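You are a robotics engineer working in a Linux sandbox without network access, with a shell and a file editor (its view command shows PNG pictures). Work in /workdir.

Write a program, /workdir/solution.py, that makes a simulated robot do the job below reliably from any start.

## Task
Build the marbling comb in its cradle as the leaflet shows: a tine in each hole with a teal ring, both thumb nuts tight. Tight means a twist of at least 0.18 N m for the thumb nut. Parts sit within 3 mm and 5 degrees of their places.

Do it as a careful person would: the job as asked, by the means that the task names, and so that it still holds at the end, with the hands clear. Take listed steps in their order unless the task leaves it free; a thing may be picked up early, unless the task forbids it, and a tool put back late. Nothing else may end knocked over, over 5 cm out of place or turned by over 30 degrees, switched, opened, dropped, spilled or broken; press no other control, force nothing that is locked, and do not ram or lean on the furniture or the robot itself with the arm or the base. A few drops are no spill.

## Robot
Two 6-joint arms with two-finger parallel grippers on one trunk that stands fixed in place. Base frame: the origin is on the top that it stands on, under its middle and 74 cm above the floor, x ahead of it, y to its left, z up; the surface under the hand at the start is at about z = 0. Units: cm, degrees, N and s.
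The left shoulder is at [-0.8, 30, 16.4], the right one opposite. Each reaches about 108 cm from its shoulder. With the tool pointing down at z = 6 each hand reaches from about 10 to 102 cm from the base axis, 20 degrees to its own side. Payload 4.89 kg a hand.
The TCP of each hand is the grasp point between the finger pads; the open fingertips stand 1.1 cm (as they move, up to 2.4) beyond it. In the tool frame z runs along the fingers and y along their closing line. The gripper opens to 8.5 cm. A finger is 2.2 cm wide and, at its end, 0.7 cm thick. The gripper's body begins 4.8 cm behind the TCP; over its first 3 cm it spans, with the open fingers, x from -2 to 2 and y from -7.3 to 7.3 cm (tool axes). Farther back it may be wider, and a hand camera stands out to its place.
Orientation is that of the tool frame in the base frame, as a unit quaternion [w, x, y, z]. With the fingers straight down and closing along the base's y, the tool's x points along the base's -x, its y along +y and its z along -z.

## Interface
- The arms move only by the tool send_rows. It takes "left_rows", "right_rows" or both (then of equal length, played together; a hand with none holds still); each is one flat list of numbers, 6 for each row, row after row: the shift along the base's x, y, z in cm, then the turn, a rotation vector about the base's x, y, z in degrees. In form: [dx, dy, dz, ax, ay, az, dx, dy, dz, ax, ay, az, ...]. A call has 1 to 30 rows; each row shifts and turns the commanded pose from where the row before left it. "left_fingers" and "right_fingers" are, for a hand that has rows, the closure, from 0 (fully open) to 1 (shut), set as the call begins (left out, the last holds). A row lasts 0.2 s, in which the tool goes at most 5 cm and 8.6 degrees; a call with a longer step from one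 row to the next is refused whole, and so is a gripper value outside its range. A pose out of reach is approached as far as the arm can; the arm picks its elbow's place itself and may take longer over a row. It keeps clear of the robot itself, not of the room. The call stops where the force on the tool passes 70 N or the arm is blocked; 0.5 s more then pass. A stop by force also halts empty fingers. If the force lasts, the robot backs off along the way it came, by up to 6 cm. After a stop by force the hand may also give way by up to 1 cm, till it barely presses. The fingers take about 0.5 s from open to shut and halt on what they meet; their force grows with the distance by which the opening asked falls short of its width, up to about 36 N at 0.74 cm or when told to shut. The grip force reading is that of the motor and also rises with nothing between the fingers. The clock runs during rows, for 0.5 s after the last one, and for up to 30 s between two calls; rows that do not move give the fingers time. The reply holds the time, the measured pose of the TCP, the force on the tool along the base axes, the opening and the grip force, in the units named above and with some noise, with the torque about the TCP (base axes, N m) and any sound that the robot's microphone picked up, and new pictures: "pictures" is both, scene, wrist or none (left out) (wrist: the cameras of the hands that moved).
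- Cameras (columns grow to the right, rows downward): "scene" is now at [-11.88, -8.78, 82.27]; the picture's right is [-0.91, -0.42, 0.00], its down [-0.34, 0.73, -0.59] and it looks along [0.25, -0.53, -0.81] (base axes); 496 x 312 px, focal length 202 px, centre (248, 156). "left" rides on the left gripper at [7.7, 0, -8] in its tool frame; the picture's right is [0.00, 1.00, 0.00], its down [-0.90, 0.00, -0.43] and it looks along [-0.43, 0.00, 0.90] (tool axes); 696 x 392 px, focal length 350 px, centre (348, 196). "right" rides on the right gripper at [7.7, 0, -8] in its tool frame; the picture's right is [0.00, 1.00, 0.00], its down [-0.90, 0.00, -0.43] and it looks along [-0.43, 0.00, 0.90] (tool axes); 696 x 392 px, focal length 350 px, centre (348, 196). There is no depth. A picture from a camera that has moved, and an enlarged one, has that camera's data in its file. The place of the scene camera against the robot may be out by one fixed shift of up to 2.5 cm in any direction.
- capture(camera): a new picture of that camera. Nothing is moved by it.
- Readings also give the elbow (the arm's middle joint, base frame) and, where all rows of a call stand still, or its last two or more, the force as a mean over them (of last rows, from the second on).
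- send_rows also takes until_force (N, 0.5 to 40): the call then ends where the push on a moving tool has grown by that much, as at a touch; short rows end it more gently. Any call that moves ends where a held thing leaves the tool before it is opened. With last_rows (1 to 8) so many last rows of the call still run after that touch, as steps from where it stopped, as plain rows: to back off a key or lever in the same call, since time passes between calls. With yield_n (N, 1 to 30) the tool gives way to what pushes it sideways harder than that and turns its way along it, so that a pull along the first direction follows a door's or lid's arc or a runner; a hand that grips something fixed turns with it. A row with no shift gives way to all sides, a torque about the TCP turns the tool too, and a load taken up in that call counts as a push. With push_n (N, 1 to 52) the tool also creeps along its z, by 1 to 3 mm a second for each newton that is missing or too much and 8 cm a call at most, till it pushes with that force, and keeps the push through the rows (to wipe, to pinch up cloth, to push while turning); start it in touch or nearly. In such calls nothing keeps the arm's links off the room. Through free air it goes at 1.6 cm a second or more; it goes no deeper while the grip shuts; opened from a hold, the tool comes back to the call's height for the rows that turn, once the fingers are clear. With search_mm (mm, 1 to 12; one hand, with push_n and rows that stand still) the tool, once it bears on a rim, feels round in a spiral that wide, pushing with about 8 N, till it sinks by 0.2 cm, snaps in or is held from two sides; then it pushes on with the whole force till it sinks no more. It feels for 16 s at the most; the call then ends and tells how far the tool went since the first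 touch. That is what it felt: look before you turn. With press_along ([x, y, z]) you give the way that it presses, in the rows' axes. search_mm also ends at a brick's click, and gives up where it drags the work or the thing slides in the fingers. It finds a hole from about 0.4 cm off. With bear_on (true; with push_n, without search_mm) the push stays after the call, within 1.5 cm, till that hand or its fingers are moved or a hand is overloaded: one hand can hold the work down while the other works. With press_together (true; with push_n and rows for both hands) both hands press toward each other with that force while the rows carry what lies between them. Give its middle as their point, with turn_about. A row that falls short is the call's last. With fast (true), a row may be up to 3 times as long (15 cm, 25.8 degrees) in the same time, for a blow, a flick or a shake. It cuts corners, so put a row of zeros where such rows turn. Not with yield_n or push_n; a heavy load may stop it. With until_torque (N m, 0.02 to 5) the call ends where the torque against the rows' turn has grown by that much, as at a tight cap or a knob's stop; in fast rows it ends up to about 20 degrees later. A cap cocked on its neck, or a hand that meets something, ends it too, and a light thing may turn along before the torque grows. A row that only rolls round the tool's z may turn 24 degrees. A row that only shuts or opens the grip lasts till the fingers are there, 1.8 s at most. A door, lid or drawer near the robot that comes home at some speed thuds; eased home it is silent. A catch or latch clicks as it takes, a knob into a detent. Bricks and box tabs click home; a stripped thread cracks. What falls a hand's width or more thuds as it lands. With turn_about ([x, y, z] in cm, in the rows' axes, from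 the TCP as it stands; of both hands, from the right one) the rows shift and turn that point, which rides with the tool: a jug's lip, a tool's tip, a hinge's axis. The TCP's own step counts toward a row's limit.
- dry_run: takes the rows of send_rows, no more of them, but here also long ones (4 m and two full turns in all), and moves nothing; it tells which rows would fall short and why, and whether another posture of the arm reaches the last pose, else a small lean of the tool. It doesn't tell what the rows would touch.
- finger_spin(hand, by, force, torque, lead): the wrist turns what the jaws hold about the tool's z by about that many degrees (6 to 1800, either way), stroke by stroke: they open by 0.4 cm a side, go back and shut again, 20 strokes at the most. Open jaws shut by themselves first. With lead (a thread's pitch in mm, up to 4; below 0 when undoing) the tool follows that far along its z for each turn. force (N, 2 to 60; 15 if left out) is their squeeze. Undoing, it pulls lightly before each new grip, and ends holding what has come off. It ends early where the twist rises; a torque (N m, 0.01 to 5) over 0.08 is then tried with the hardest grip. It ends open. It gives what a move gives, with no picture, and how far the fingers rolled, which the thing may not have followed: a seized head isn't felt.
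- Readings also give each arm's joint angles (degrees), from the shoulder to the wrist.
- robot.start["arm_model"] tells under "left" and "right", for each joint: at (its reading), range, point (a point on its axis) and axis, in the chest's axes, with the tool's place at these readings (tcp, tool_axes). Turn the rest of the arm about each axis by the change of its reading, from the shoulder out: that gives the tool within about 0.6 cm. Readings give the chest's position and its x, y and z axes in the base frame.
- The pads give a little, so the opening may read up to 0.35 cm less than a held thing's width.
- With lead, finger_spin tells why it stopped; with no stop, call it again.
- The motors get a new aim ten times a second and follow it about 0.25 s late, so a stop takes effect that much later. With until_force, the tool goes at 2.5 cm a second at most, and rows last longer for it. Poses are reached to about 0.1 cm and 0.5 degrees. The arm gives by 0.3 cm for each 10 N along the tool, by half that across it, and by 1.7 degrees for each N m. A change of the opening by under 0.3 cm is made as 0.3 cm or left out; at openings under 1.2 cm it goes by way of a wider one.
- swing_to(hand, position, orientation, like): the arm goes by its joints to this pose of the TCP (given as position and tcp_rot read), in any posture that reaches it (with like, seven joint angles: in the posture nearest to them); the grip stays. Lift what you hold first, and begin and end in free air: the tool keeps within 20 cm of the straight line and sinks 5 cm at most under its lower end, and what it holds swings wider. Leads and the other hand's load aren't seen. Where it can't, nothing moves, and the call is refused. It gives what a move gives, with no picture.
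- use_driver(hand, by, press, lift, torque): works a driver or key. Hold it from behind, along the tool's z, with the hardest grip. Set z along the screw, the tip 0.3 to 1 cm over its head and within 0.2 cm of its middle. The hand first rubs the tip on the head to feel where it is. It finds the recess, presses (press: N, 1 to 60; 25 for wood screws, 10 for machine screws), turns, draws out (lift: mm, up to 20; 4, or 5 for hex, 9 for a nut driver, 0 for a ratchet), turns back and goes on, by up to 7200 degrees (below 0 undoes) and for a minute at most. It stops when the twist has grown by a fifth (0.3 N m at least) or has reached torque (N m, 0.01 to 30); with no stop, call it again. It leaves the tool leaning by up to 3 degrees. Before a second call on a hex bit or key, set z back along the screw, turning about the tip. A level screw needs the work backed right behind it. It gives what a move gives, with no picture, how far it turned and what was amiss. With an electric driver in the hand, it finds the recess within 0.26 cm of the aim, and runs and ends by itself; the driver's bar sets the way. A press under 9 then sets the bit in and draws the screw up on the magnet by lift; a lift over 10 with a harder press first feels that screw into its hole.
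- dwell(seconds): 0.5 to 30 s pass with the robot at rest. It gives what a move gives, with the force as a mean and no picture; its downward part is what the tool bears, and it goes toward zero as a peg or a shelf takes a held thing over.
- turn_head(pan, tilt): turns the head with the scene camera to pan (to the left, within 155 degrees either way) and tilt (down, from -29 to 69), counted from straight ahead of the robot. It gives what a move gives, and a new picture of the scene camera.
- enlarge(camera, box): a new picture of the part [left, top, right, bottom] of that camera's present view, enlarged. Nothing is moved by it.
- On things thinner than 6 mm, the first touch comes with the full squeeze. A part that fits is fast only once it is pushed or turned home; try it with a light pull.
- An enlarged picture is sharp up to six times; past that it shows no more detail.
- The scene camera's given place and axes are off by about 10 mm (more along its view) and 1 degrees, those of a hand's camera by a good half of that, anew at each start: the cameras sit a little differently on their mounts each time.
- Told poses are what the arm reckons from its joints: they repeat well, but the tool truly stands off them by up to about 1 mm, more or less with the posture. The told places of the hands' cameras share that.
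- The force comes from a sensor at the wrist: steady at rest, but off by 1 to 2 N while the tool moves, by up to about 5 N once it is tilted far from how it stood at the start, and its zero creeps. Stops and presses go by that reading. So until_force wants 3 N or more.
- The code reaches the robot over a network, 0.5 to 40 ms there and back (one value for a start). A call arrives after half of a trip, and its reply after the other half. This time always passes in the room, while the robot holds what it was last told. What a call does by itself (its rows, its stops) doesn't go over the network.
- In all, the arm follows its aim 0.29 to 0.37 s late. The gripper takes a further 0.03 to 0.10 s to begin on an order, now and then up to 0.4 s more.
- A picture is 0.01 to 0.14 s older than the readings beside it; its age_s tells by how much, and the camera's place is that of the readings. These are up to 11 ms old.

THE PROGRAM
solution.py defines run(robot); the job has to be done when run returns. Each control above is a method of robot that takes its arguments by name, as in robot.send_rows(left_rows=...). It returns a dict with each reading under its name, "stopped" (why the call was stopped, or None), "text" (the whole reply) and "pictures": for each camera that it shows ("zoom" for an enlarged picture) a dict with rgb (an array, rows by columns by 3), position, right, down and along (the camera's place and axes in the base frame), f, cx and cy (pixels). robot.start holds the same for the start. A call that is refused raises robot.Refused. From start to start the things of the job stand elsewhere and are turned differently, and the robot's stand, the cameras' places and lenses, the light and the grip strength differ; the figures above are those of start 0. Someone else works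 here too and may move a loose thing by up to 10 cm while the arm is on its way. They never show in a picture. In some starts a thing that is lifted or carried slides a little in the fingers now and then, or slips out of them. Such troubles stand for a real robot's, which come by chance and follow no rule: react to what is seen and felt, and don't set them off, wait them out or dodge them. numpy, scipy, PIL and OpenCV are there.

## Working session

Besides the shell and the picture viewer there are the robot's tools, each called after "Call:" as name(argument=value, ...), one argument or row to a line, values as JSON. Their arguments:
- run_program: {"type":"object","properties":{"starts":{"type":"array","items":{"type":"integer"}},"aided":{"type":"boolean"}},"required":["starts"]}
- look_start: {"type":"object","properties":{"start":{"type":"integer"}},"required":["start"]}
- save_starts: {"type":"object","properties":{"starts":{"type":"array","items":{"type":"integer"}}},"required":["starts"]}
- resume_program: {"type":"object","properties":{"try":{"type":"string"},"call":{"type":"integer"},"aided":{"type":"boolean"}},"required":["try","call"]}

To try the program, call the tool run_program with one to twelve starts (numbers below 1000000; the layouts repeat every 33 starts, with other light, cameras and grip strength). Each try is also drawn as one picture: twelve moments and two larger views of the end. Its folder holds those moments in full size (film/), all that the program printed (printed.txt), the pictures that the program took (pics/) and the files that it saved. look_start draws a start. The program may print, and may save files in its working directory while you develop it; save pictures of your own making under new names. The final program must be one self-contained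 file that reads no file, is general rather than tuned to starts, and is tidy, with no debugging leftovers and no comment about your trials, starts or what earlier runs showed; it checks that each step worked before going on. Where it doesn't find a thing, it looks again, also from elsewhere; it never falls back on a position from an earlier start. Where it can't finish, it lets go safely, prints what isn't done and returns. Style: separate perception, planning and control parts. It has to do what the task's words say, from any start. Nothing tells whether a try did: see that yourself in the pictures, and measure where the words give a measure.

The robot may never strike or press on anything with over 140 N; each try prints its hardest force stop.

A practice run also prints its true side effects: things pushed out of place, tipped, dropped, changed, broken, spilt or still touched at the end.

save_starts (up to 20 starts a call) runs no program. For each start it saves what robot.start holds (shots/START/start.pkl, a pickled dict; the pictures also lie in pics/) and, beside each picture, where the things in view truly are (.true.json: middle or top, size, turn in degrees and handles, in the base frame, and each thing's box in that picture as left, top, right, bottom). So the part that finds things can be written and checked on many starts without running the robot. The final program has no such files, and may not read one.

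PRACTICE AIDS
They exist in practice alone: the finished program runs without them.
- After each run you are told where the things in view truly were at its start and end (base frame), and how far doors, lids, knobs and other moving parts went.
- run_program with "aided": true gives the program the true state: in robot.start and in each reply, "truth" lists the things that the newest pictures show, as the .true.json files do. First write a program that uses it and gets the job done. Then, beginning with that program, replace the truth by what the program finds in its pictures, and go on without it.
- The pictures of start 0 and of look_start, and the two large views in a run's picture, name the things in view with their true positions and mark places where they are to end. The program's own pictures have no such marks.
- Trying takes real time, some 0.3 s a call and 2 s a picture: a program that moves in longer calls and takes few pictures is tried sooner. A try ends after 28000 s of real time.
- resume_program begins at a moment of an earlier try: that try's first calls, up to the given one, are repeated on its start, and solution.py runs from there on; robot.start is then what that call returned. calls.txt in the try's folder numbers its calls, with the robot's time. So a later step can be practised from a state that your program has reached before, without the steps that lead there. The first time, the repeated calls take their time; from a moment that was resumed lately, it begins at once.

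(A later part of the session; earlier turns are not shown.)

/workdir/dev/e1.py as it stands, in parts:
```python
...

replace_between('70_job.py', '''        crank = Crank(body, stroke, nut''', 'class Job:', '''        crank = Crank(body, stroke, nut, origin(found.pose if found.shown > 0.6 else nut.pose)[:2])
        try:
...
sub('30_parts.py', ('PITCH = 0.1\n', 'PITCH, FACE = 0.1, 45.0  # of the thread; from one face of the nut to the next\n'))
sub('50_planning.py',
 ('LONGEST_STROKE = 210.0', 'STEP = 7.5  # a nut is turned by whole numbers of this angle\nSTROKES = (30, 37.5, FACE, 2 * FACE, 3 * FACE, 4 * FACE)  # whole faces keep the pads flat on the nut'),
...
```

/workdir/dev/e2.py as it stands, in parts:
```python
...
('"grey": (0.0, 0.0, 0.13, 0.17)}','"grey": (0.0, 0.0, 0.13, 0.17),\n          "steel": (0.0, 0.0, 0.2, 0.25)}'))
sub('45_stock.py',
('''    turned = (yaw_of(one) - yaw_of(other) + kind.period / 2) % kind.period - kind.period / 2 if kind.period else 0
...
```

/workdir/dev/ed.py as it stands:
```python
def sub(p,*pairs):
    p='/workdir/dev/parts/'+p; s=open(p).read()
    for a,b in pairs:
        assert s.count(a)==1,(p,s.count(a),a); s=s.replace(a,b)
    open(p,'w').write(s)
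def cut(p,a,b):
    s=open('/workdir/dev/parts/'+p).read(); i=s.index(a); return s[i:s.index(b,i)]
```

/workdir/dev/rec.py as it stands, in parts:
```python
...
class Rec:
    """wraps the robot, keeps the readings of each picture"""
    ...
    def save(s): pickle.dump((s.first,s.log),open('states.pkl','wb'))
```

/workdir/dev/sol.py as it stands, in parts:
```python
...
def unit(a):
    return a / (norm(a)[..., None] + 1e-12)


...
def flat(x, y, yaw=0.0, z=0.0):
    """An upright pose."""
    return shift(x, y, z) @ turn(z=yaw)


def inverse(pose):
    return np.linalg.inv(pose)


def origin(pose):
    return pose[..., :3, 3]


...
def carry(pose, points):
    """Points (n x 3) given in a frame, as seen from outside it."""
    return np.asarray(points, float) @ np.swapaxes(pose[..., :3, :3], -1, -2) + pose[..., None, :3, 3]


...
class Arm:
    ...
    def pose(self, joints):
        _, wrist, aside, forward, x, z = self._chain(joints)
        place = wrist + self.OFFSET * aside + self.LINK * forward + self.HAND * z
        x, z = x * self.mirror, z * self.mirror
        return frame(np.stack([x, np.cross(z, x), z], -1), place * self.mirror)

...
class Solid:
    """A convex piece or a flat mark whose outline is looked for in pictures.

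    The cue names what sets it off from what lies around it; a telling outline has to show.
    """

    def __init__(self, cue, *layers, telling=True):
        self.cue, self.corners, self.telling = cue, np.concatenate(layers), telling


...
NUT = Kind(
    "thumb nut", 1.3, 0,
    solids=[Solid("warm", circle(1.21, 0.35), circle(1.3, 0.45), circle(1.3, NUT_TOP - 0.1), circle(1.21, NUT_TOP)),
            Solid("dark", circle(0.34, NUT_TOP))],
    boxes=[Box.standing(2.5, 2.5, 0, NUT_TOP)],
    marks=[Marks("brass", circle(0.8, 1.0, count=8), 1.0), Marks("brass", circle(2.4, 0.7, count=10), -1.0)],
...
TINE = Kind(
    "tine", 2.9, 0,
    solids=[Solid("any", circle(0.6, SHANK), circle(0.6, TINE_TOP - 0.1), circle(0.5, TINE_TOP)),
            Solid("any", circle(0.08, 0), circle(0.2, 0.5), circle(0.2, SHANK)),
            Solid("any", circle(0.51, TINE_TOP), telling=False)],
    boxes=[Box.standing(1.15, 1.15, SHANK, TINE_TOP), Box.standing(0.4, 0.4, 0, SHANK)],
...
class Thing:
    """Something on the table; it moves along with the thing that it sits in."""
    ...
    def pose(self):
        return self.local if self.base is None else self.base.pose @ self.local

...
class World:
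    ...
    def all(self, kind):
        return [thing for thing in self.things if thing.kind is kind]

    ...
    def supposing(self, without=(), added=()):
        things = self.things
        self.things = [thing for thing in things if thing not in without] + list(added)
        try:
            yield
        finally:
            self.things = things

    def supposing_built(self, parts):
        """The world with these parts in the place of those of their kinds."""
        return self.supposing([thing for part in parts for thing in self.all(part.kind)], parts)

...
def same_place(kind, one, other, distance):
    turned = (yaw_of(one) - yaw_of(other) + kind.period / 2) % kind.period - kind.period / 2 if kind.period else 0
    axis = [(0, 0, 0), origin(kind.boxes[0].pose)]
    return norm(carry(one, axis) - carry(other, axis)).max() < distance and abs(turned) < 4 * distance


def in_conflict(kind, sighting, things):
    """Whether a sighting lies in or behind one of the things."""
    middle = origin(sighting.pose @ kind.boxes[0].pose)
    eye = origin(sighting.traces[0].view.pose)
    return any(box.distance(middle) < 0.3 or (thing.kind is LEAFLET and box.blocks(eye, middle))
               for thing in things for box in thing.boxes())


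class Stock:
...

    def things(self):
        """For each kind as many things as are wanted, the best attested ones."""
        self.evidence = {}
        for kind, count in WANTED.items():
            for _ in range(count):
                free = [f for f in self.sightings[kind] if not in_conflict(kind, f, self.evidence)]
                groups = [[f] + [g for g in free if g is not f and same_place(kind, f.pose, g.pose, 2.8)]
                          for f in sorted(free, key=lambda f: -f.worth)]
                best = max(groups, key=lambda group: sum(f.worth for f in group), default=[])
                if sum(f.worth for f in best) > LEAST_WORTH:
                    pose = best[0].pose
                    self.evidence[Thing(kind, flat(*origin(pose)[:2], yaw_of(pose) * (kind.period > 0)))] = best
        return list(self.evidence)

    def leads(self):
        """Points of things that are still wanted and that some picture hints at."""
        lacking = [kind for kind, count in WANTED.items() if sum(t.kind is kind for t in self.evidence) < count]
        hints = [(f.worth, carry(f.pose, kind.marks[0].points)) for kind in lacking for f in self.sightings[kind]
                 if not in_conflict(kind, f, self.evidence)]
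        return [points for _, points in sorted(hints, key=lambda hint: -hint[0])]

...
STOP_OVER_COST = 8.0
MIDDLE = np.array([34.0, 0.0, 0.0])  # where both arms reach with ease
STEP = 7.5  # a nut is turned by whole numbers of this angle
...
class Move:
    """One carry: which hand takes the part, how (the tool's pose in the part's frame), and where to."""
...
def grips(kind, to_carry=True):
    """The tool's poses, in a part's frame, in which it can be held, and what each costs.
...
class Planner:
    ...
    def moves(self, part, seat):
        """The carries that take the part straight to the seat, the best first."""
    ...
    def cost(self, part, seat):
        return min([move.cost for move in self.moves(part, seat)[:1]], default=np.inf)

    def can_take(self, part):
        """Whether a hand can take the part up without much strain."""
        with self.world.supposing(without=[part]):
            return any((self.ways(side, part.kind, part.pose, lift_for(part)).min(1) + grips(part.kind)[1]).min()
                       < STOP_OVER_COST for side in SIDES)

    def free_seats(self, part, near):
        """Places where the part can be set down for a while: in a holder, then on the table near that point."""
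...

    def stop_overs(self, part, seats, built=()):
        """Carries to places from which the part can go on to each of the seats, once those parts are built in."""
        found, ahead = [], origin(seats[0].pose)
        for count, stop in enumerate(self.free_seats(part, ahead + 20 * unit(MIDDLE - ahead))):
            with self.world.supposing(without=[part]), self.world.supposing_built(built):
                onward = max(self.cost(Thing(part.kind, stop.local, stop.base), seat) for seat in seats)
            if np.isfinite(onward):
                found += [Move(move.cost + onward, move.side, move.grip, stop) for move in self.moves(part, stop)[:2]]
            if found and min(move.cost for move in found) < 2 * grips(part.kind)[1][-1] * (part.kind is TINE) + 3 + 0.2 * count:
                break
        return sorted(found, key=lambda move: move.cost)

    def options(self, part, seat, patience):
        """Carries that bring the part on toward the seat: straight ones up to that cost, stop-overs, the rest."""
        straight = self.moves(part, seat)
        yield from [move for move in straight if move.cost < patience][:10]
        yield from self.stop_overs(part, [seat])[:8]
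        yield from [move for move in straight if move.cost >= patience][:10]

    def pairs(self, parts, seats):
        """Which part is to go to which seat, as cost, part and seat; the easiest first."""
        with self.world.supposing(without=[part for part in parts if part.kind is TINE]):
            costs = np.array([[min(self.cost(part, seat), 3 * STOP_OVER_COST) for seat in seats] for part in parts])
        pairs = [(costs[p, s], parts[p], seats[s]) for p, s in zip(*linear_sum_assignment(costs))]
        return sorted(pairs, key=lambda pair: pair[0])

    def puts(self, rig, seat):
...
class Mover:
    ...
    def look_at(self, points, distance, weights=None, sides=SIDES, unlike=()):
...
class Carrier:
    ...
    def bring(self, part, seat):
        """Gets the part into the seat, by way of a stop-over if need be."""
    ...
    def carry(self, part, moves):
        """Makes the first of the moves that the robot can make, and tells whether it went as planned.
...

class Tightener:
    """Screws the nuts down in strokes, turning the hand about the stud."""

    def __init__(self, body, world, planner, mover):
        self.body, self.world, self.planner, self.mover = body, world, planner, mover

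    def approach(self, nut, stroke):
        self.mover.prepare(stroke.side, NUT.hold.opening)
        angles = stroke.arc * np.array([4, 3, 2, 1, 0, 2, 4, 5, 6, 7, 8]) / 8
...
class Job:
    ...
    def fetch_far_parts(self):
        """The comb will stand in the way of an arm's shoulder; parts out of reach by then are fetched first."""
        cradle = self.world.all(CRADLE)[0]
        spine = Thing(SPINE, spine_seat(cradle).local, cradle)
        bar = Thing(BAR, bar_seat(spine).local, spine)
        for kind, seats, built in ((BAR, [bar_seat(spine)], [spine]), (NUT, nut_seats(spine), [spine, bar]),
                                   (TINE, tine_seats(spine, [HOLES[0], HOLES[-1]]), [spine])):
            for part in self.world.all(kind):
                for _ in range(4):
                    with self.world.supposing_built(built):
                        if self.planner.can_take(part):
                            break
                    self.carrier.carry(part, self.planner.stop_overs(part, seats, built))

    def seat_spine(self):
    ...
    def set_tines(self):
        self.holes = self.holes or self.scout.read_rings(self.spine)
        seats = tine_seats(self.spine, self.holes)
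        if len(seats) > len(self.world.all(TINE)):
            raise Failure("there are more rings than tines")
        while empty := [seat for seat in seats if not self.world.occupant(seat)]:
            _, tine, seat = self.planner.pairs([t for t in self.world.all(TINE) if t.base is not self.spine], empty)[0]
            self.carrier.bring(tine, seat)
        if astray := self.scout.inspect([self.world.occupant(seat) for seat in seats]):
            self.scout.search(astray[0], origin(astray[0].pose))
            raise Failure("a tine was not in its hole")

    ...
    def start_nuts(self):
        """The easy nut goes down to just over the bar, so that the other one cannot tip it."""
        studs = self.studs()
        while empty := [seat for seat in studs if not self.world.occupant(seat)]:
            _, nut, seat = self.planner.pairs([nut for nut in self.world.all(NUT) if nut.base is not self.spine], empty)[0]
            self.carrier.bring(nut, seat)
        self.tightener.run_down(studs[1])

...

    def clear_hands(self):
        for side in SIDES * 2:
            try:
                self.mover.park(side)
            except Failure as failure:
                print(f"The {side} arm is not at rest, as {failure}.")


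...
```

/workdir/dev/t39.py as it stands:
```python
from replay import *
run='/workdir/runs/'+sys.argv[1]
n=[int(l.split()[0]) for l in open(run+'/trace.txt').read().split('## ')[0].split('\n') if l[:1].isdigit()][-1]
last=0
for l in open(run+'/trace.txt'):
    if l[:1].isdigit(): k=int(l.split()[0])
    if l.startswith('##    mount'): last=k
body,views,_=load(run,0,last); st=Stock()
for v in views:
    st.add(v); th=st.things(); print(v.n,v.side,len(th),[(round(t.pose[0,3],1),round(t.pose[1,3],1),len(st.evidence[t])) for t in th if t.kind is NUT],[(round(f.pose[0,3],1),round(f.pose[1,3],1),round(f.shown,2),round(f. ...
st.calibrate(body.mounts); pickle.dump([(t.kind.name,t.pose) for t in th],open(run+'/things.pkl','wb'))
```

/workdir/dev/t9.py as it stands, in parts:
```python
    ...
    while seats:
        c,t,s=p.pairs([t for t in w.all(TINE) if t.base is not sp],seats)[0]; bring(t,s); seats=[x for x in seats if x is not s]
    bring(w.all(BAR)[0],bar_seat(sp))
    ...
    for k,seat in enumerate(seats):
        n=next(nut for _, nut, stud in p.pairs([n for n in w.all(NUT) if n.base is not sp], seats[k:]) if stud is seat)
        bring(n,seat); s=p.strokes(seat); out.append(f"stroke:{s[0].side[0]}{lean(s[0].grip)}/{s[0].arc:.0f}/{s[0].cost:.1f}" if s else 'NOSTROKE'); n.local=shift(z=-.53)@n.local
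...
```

```bash
cd /workdir/dev; cat rec.py; python3 - <<'E'
import sys; sys.path.insert(0,'.')
from ed import *
sub('45_stock.py',
('''                free = [f for f in self.sightings[kind] if not in_conflict(kind, f, self.evidence)]
''','''                free = [f for f in self.sightings[kind] if self.is_new(f)]
'''),
('''        hints = [(f.worth, carry(f.pose, kind.marks[0].points)) for kind in lacking for f in self.sightings[kind]
                 if not in_conflict(kind, f, self.evidence)]
''','''        hints = [(f.worth, carry(f.pose, kind.marks[0].points)) for kind in lacking for f in self.sightings[kind]
                 if self.is_new(f)]
'''),
('''    def things(self):
        """For each kind''','''    def is_new(self, sighting):
        """Whether it shows none of the things so far; close to its like, that takes a picture that shows both."""
        kind, view = sighting.kind, sighting.traces[0].view
        return not in_conflict(kind, sighting, self.evidence) and all(
            any(f is not sighting and f.traces[0].view is view for f in fits) for thing, fits in self.evidence.items()
            if thing.kind is kind and same_place(kind, thing.pose, sighting.pose, 6))

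    def things(self):
        """For each kind'''))
old=cut('50_planning.py','    def stop_overs(','    def options(')
sub('50_planning.py',(old,'''    def stop_overs(self, part, seats, built=()):
        """Carries to places from which the part can go on to each of the seats, once those parts are built in."""
        kind, found, ahead = part.kind, [], origin(seats[0].pose)
        for count, stop in enumerate(self.free_seats(part, ahead + 20 * unit(MIDDLE - ahead))):
            landings = [stop.local] if stop.base else stop.local @ inverse(kind.rest) @ LANDINGS @ kind.rest
            with self.world.supposing(without=[part]), self.world.supposing_built(built):
                onward = max(self.cost(Thing(kind, local, stop.base), seat) for seat in seats for local in landings)
            if np.isfinite(onward):
                found += [Move(move.cost + onward, move.side, move.grip, stop) for move in self.moves(part, stop)[:2]]
            if found and min(move.cost for move in found) < 2 * grips(kind)[1][-1] * (kind is TINE) + 3 + 0.2 * count:
                break
        return sorted(found, key=lambda move: move.cost)

'''),
('''MIDDLE = np''','''LANDINGS = flat(0, np.array([-0.3, 0.3]), np.array([5, -5]))  # how far off a part may come to lie on the table
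MIDDLE = np'''),
('''        pairs = [(costs[p, s], parts[p], seats[s]) for p, s in zip(*linear_sum_assignment(costs))]
        return sorted(pairs, key=lambda pair: pair[0])
''','''        pairs = [(parts[p], seats[s]) for p, s in zip(*linear_sum_assignment(costs))]
        return sorted(pairs, key=lambda pair: (min(self.cost(*pair), 3 * STOP_OVER_COST), not self.can_take(pair[0])))
'''),
('''as cost, part and seat; the easiest first''','''as part and seat; the easiest first'''))
sub('70_job.py',
('''            _, tine, seat = self.planner.pairs([t for t in self.world.all(TINE) if t.base is not self.spine], empty)[0]
            self.carrier.bring(tine, seat)
''','''            self.carrier.bring(*self.planner.pairs([t for t in self.world.all(TINE) if t.base is not self.spine], empty)[0])
'''),
('''            _, nut, seat = self.planner.pairs([nut for nut in self.world.all(NUT) if nut.base is not self.spine], empty)[0]
            self.carrier.bring(nut, seat)
''','''            self.carrier.bring(*self.planner.pairs([n for n in self.world.all(NUT) if n.base is not self.spine], empty)[0])
'''),
('''                    with self.world.supposing_built(built):
                        if self.planner.can_take(part):
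                            break
                    self.carrier.carry(part, self.planner.stop_overs(part, seats, built))
''','''                    with self.world.supposing_built(built), self.world.supposing(without=self.world.all(TINE)):
                        if self.planner.can_take(part):
                            break
                    if moves := self.planner.stop_overs(part, seats, built):
                        self.carrier.carry(part, moves)
'''))
E
cat > hook.py <<'E'


_run = run
def run(robot):
    import sys, traceback, pickle, time, builtins, os, json
    sys.path.insert(0, '/workdir/dev')
    from rec import Rec
    import devhook
    np.set_printoptions(suppress=True, linewidth=200, precision=2)
    robot = Rec(robot)
    def dev_print(*a):
        line = ' '.join(map(str, a))
        robot.out.write('## ' + line + '\n')
        if not line.startswith('   ') and not line[:1].isdigit():
            builtins.print(f"[{robot.n}] {line}")
    G = _run.__globals__
    G['print'] = dev_print
    try:
        devhook.install(G, robot, OPTIONS)
        _run(robot)
    except devhook.Stop as stop:
        dev_print('STOP', stop)
    except Exception:
        dev_print(traceback.format_exc()[-900:])
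    dev_print('END', robot.state['time'], 'cpu', round(time.process_time()))
    robot.save()
E
cat > devhook.py <<'E'
"""Development only: snapshots of the job's state, cut-short runs, resuming."""
import pickle, numpy as np
class Stop(BaseException): pass
def dump(G, job, extra=()):
    w = job.world; things = list(w.things) + [p for p in extra if p not in w.things]
    for t in list(things):
        if t.base is not None and t.base not in things: things.append(t.base)
    return dict(things=[(t.kind.name, t.local, things.index(t.base) if t.base else None, t in w.things) for t in things],
                extra=[things.index(p) for p in extra], bare=w.bare, mounts={k: v.copy() for k, v in job.body.mounts.items()},
                rest=job.planner.rest, holes=job.holes, state={k: v for k, v in job.body.state.items() if k not in ('pictures',)})
def restore(G, job, snap):
    K = {k.name: k for k in list(G['WANTED']) + [G['TINE']]}
    things = [G['Thing'](K[n], l) for n, l, b, _ in snap['things']]
    for t, (_, _, b, _) in zip(things, snap['things']): t.base = None if b is None else things[b]
    job.world.things = [t for t, s in zip(things, snap['things']) if s[3]]
    job.world.bare, job.planner.rest, job.holes = snap['bare'], snap['rest'], snap['holes']
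    for k, v in snap['mounts'].items(): job.body.mounts[k][:] = v
    return [things[k] for k in snap['extra']]
def install(G, robot, opt):
    Job, Carrier, Scout = G['Job'], G['Carrier'], G['Scout']; box = {}; snaps = {}
    def snap(tag, extra=()):
        snaps[(robot.n, tag)] = dump(G, box['job'], extra); pickle.dump(snaps, open('snaps.pkl', 'wb'))
    init = Job.__init__
    def job_init(self, r): init(self, r); box['job'] = self
    Job.__init__ = job_init
    def wrap(cls, name, before):
        f = getattr(cls, name)
        def g(self, *a, **k): before(self, *a, **k); return f(self, *a, **k)
        setattr(cls, name, g)
    wrap(Carrier, 'carry', lambda self, part, *a, **k: snap('carry', [part]))
    wrap(G['Tightener'], 'at', lambda self, *a: snap('screw'))
    wrap(Job, 'clear_hands', lambda self: snap('end'))
    def at_find(self, part, seats, near):
        snap('find', [part])
        if opt.get('stop_at_drop') and part not in self.world.things:
            poses = []; pts = np.array(near) * [1, 1, 0] + G['dots']([-10, 0, 10], [-10, 0, 10], 1)
            for _ in range(4):
                v = self.mover.look_at(pts, 32, unlike=poses); poses.append(self.body.pose(v.side))
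            raise Stop('dropped ' + part.kind.name + ' near ' + str(np.round(near, 1)))
    wrap(Scout, 'find', at_find)
    if opt.get('no_screw'):
        def stop(self, *a): raise Stop('nuts placed')
        G['Tightener'].run_down = stop
    if opt.get('extra'): exec(open(opt['extra']).read(), dict(G=G, robot=robot, opt=opt, box=box, snap=snap, Stop=Stop, restore=restore, np=np, pickle=pickle))
E
cat > mk.sh <<'E'
#!/bin/sh
cd /workdir/dev; sh build.sh; (cat sol.py; echo; echo "OPTIONS = dict($1)"; cat hook.py) > ../solution.py; python3 -m py_compile ../solution.py
E
sh mk.sh; sed -i 's/c,t,s=p.pairs/t,s=p.pairs/; s/n=next(nut for _, nut, stud in/n=next(nut for nut, stud in/' t9.py; python3 t39.py 035_start33 | tail -2 | sed 's/np.float64//g'; (timeout 560 python3 t9.py 0 4 > /tmp/new0.txt 2>&1 &) ; timeout 560 python3 t9.py 1 4 > /tmp/new1.txt 2>&1; sleep 5; cat /tmp/new0.txt /tmp/new1.txt | sed 's/ine://g; s/stroke:/S/g; s/ferry-/f/g'
```

```text
import pickle, numpy as np
class Rec:
    """wraps the robot, keeps the readings of each picture"""
    def __init__(s,robot): s._r=robot; s.start=robot.start; s.Refused=robot.Refused; s.log=[]; s.n=0; s.out=open('trace.txt','w',buffering=1); s.state={k:v for k,v in robot.start.items() if k not in('pictures','arm_model')}; s.first=dict(s.state)
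    def __getattr__(s,name):
        f=getattr(s._r,name)
        def g(**k):
            s.n+=1; r=f(**k); s.state.update({a:b for a,b in r.items() if a!='pictures'}); st=s.state
            if name in('capture','enlarge'): s.log.append((name,k['camera'],dict(s.state)))
            line=f"{s.n} {st['time']:.1f} {name}"
            for side in('left','right'):
                if side+'_rows' in k and name=='send_rows':
                    R=np.reshape(k[side+'_rows'],(-1,6))
                    line+=f" {side[0]} n{len(R)} d{R.sum(0).round(2).tolist()} {({a:round(b,2) for a,b in k.items() if 'rows' not in a}) or ''} p{st[side+'_position']} F{st[side+'_ft_force']} T{st[side+'_ft_torque']} o{st[side+'_opening']} g{st[side+'_grip_force']} {('TOUCH' if 'as much as was asked' in (r['stopped'] or '') else (r['stopped'] or ''))}"
            snd=[l for l in r['text'].split('\n') if 'sound' in l.lower() or 'heard' in l.lower()]
            s.out.write(line.replace(', ',' ')+(' '+' '.join(snd)[:80] if snd else '')+'\n')
            return r
        return g
    def save(s): pickle.dump((s.first,s.log),open('states.pkl','wb'))
40 right 7 [((35.3), (-45.6), 6)] [((35.3), (-46.1), (1.0), (0.28))]
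43 right 7 [((35.3), (-45.6), 6)] []
0 -46 [0, 120] fbar:r12/4.2@30,-48 fnut:r12/4.8@28,-16 fr44/8.1@36,-41 l12/3.9 l12/0.9 l12/1.0 l12/1.1 l34/3.7 r44/5.5 r52/7.7 bar:l12/3.2 nut:l42/3.4 Sr52/45/8.6 nut:l0/0.8 Sl0/180/2.6 Sl-42/45/12.8 14s
4 -36 [0, 120] l0/1.0 l12/0.9 l12/0.9 r12/1.4 l12/1.6 r22/1.9 r22/1.9 bar:r32/2.6 nut:l32/2.3 Sl22/90/6.7 nut:l0/0.7 Sl12/180/2.0 Sl22/90/6.7 14s
8 -41 [0, 120] fbar:r0/2.8@36,-40 fr34/6.8@30,-31 fr44/7.5@30,-41 fr44/7.4@21,-24 l12/3.1 l0/0.7 l0/0.8 l12/0.9 r34/3.7 l44/3.9 l44/4.0 bar:l22/2.0 nut:r42/4.1 Sl32/45/7.9 nut:l12/1.0 Sl12/180/2.0 Sl32/45/7.9 18s
12 -41 [0, 120] fnut:r12/3.5@20,-20 fr34/7.2@39,-33 fr34/7.5@41,-23 fr44/8.7@30,-47 l12/3.2 l0/0.7 l0/0.8 l12/0.9 l34/3.7 l34/3.8 r34/3.9 bar:l22/2.2 nut:l32/2.1 Sl32/45/8.0 nut:l0/0.8 Sl12/180/2.0 Sl32/45/8.0 17s
1 -41 [0, 120] fr34/6.7@31,-29 fr44/7.1@36,-29 fr34/7.0@34,-47 l12/3.3 l0/0.7 l0/0.8 l12/0.9 r34/3.6 r34/3.7 l34/3.7 bar:r42/6.2 nut:l32/2.2 Sl32/45/8.0 nut:l0/0.8 Sl12/180/2.0 Sl32/45/8.0 15s
5 -41 [0, 120] fr34/7.4@28,-35 l12/3.0 l0/0.8 l0/0.8 l12/0.9 r44/3.6 r34/3.7 r52/6.1 bar:l22/2.0 nut:r32/2.5 Sl32/45/7.9 nut:l0/0.8 Sl12/180/2.0 Sl32/45/7.9 13s
9 -41 [0, 120] fnut:r12/3.6@32,-26 fr34/7.3@37,-37 fr34/7.0@29,-15 fr34/7.0@32,-49 l12/3.0 l0/0.7 l0/0.8 l12/0.9 l34/3.7 r34/3.8 r34/3.9 bar:r42/4.5 nut:l32/2.2 Sl32/45/7.9 nut:l0/0.8 Sl12/180/2.0 Sl32/45/7.9 16s
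13 -41 [0, 120] fnut:r42/8.7@30,-14 fr34/6.8@30,-29 fr34/6.9@21,-17 fr34/6.9@27,-37 l12/2.9 l0/0.7 l0/0.7 l12/0.9 r34/3.6 l34/3.7 r34/3.8 bar:l32/2.6 nut:l32/2.2 Sl32/45/7.8 nut:l0/0.8 Sl12/180/2.0 Sl32/45/7.8 24s
```

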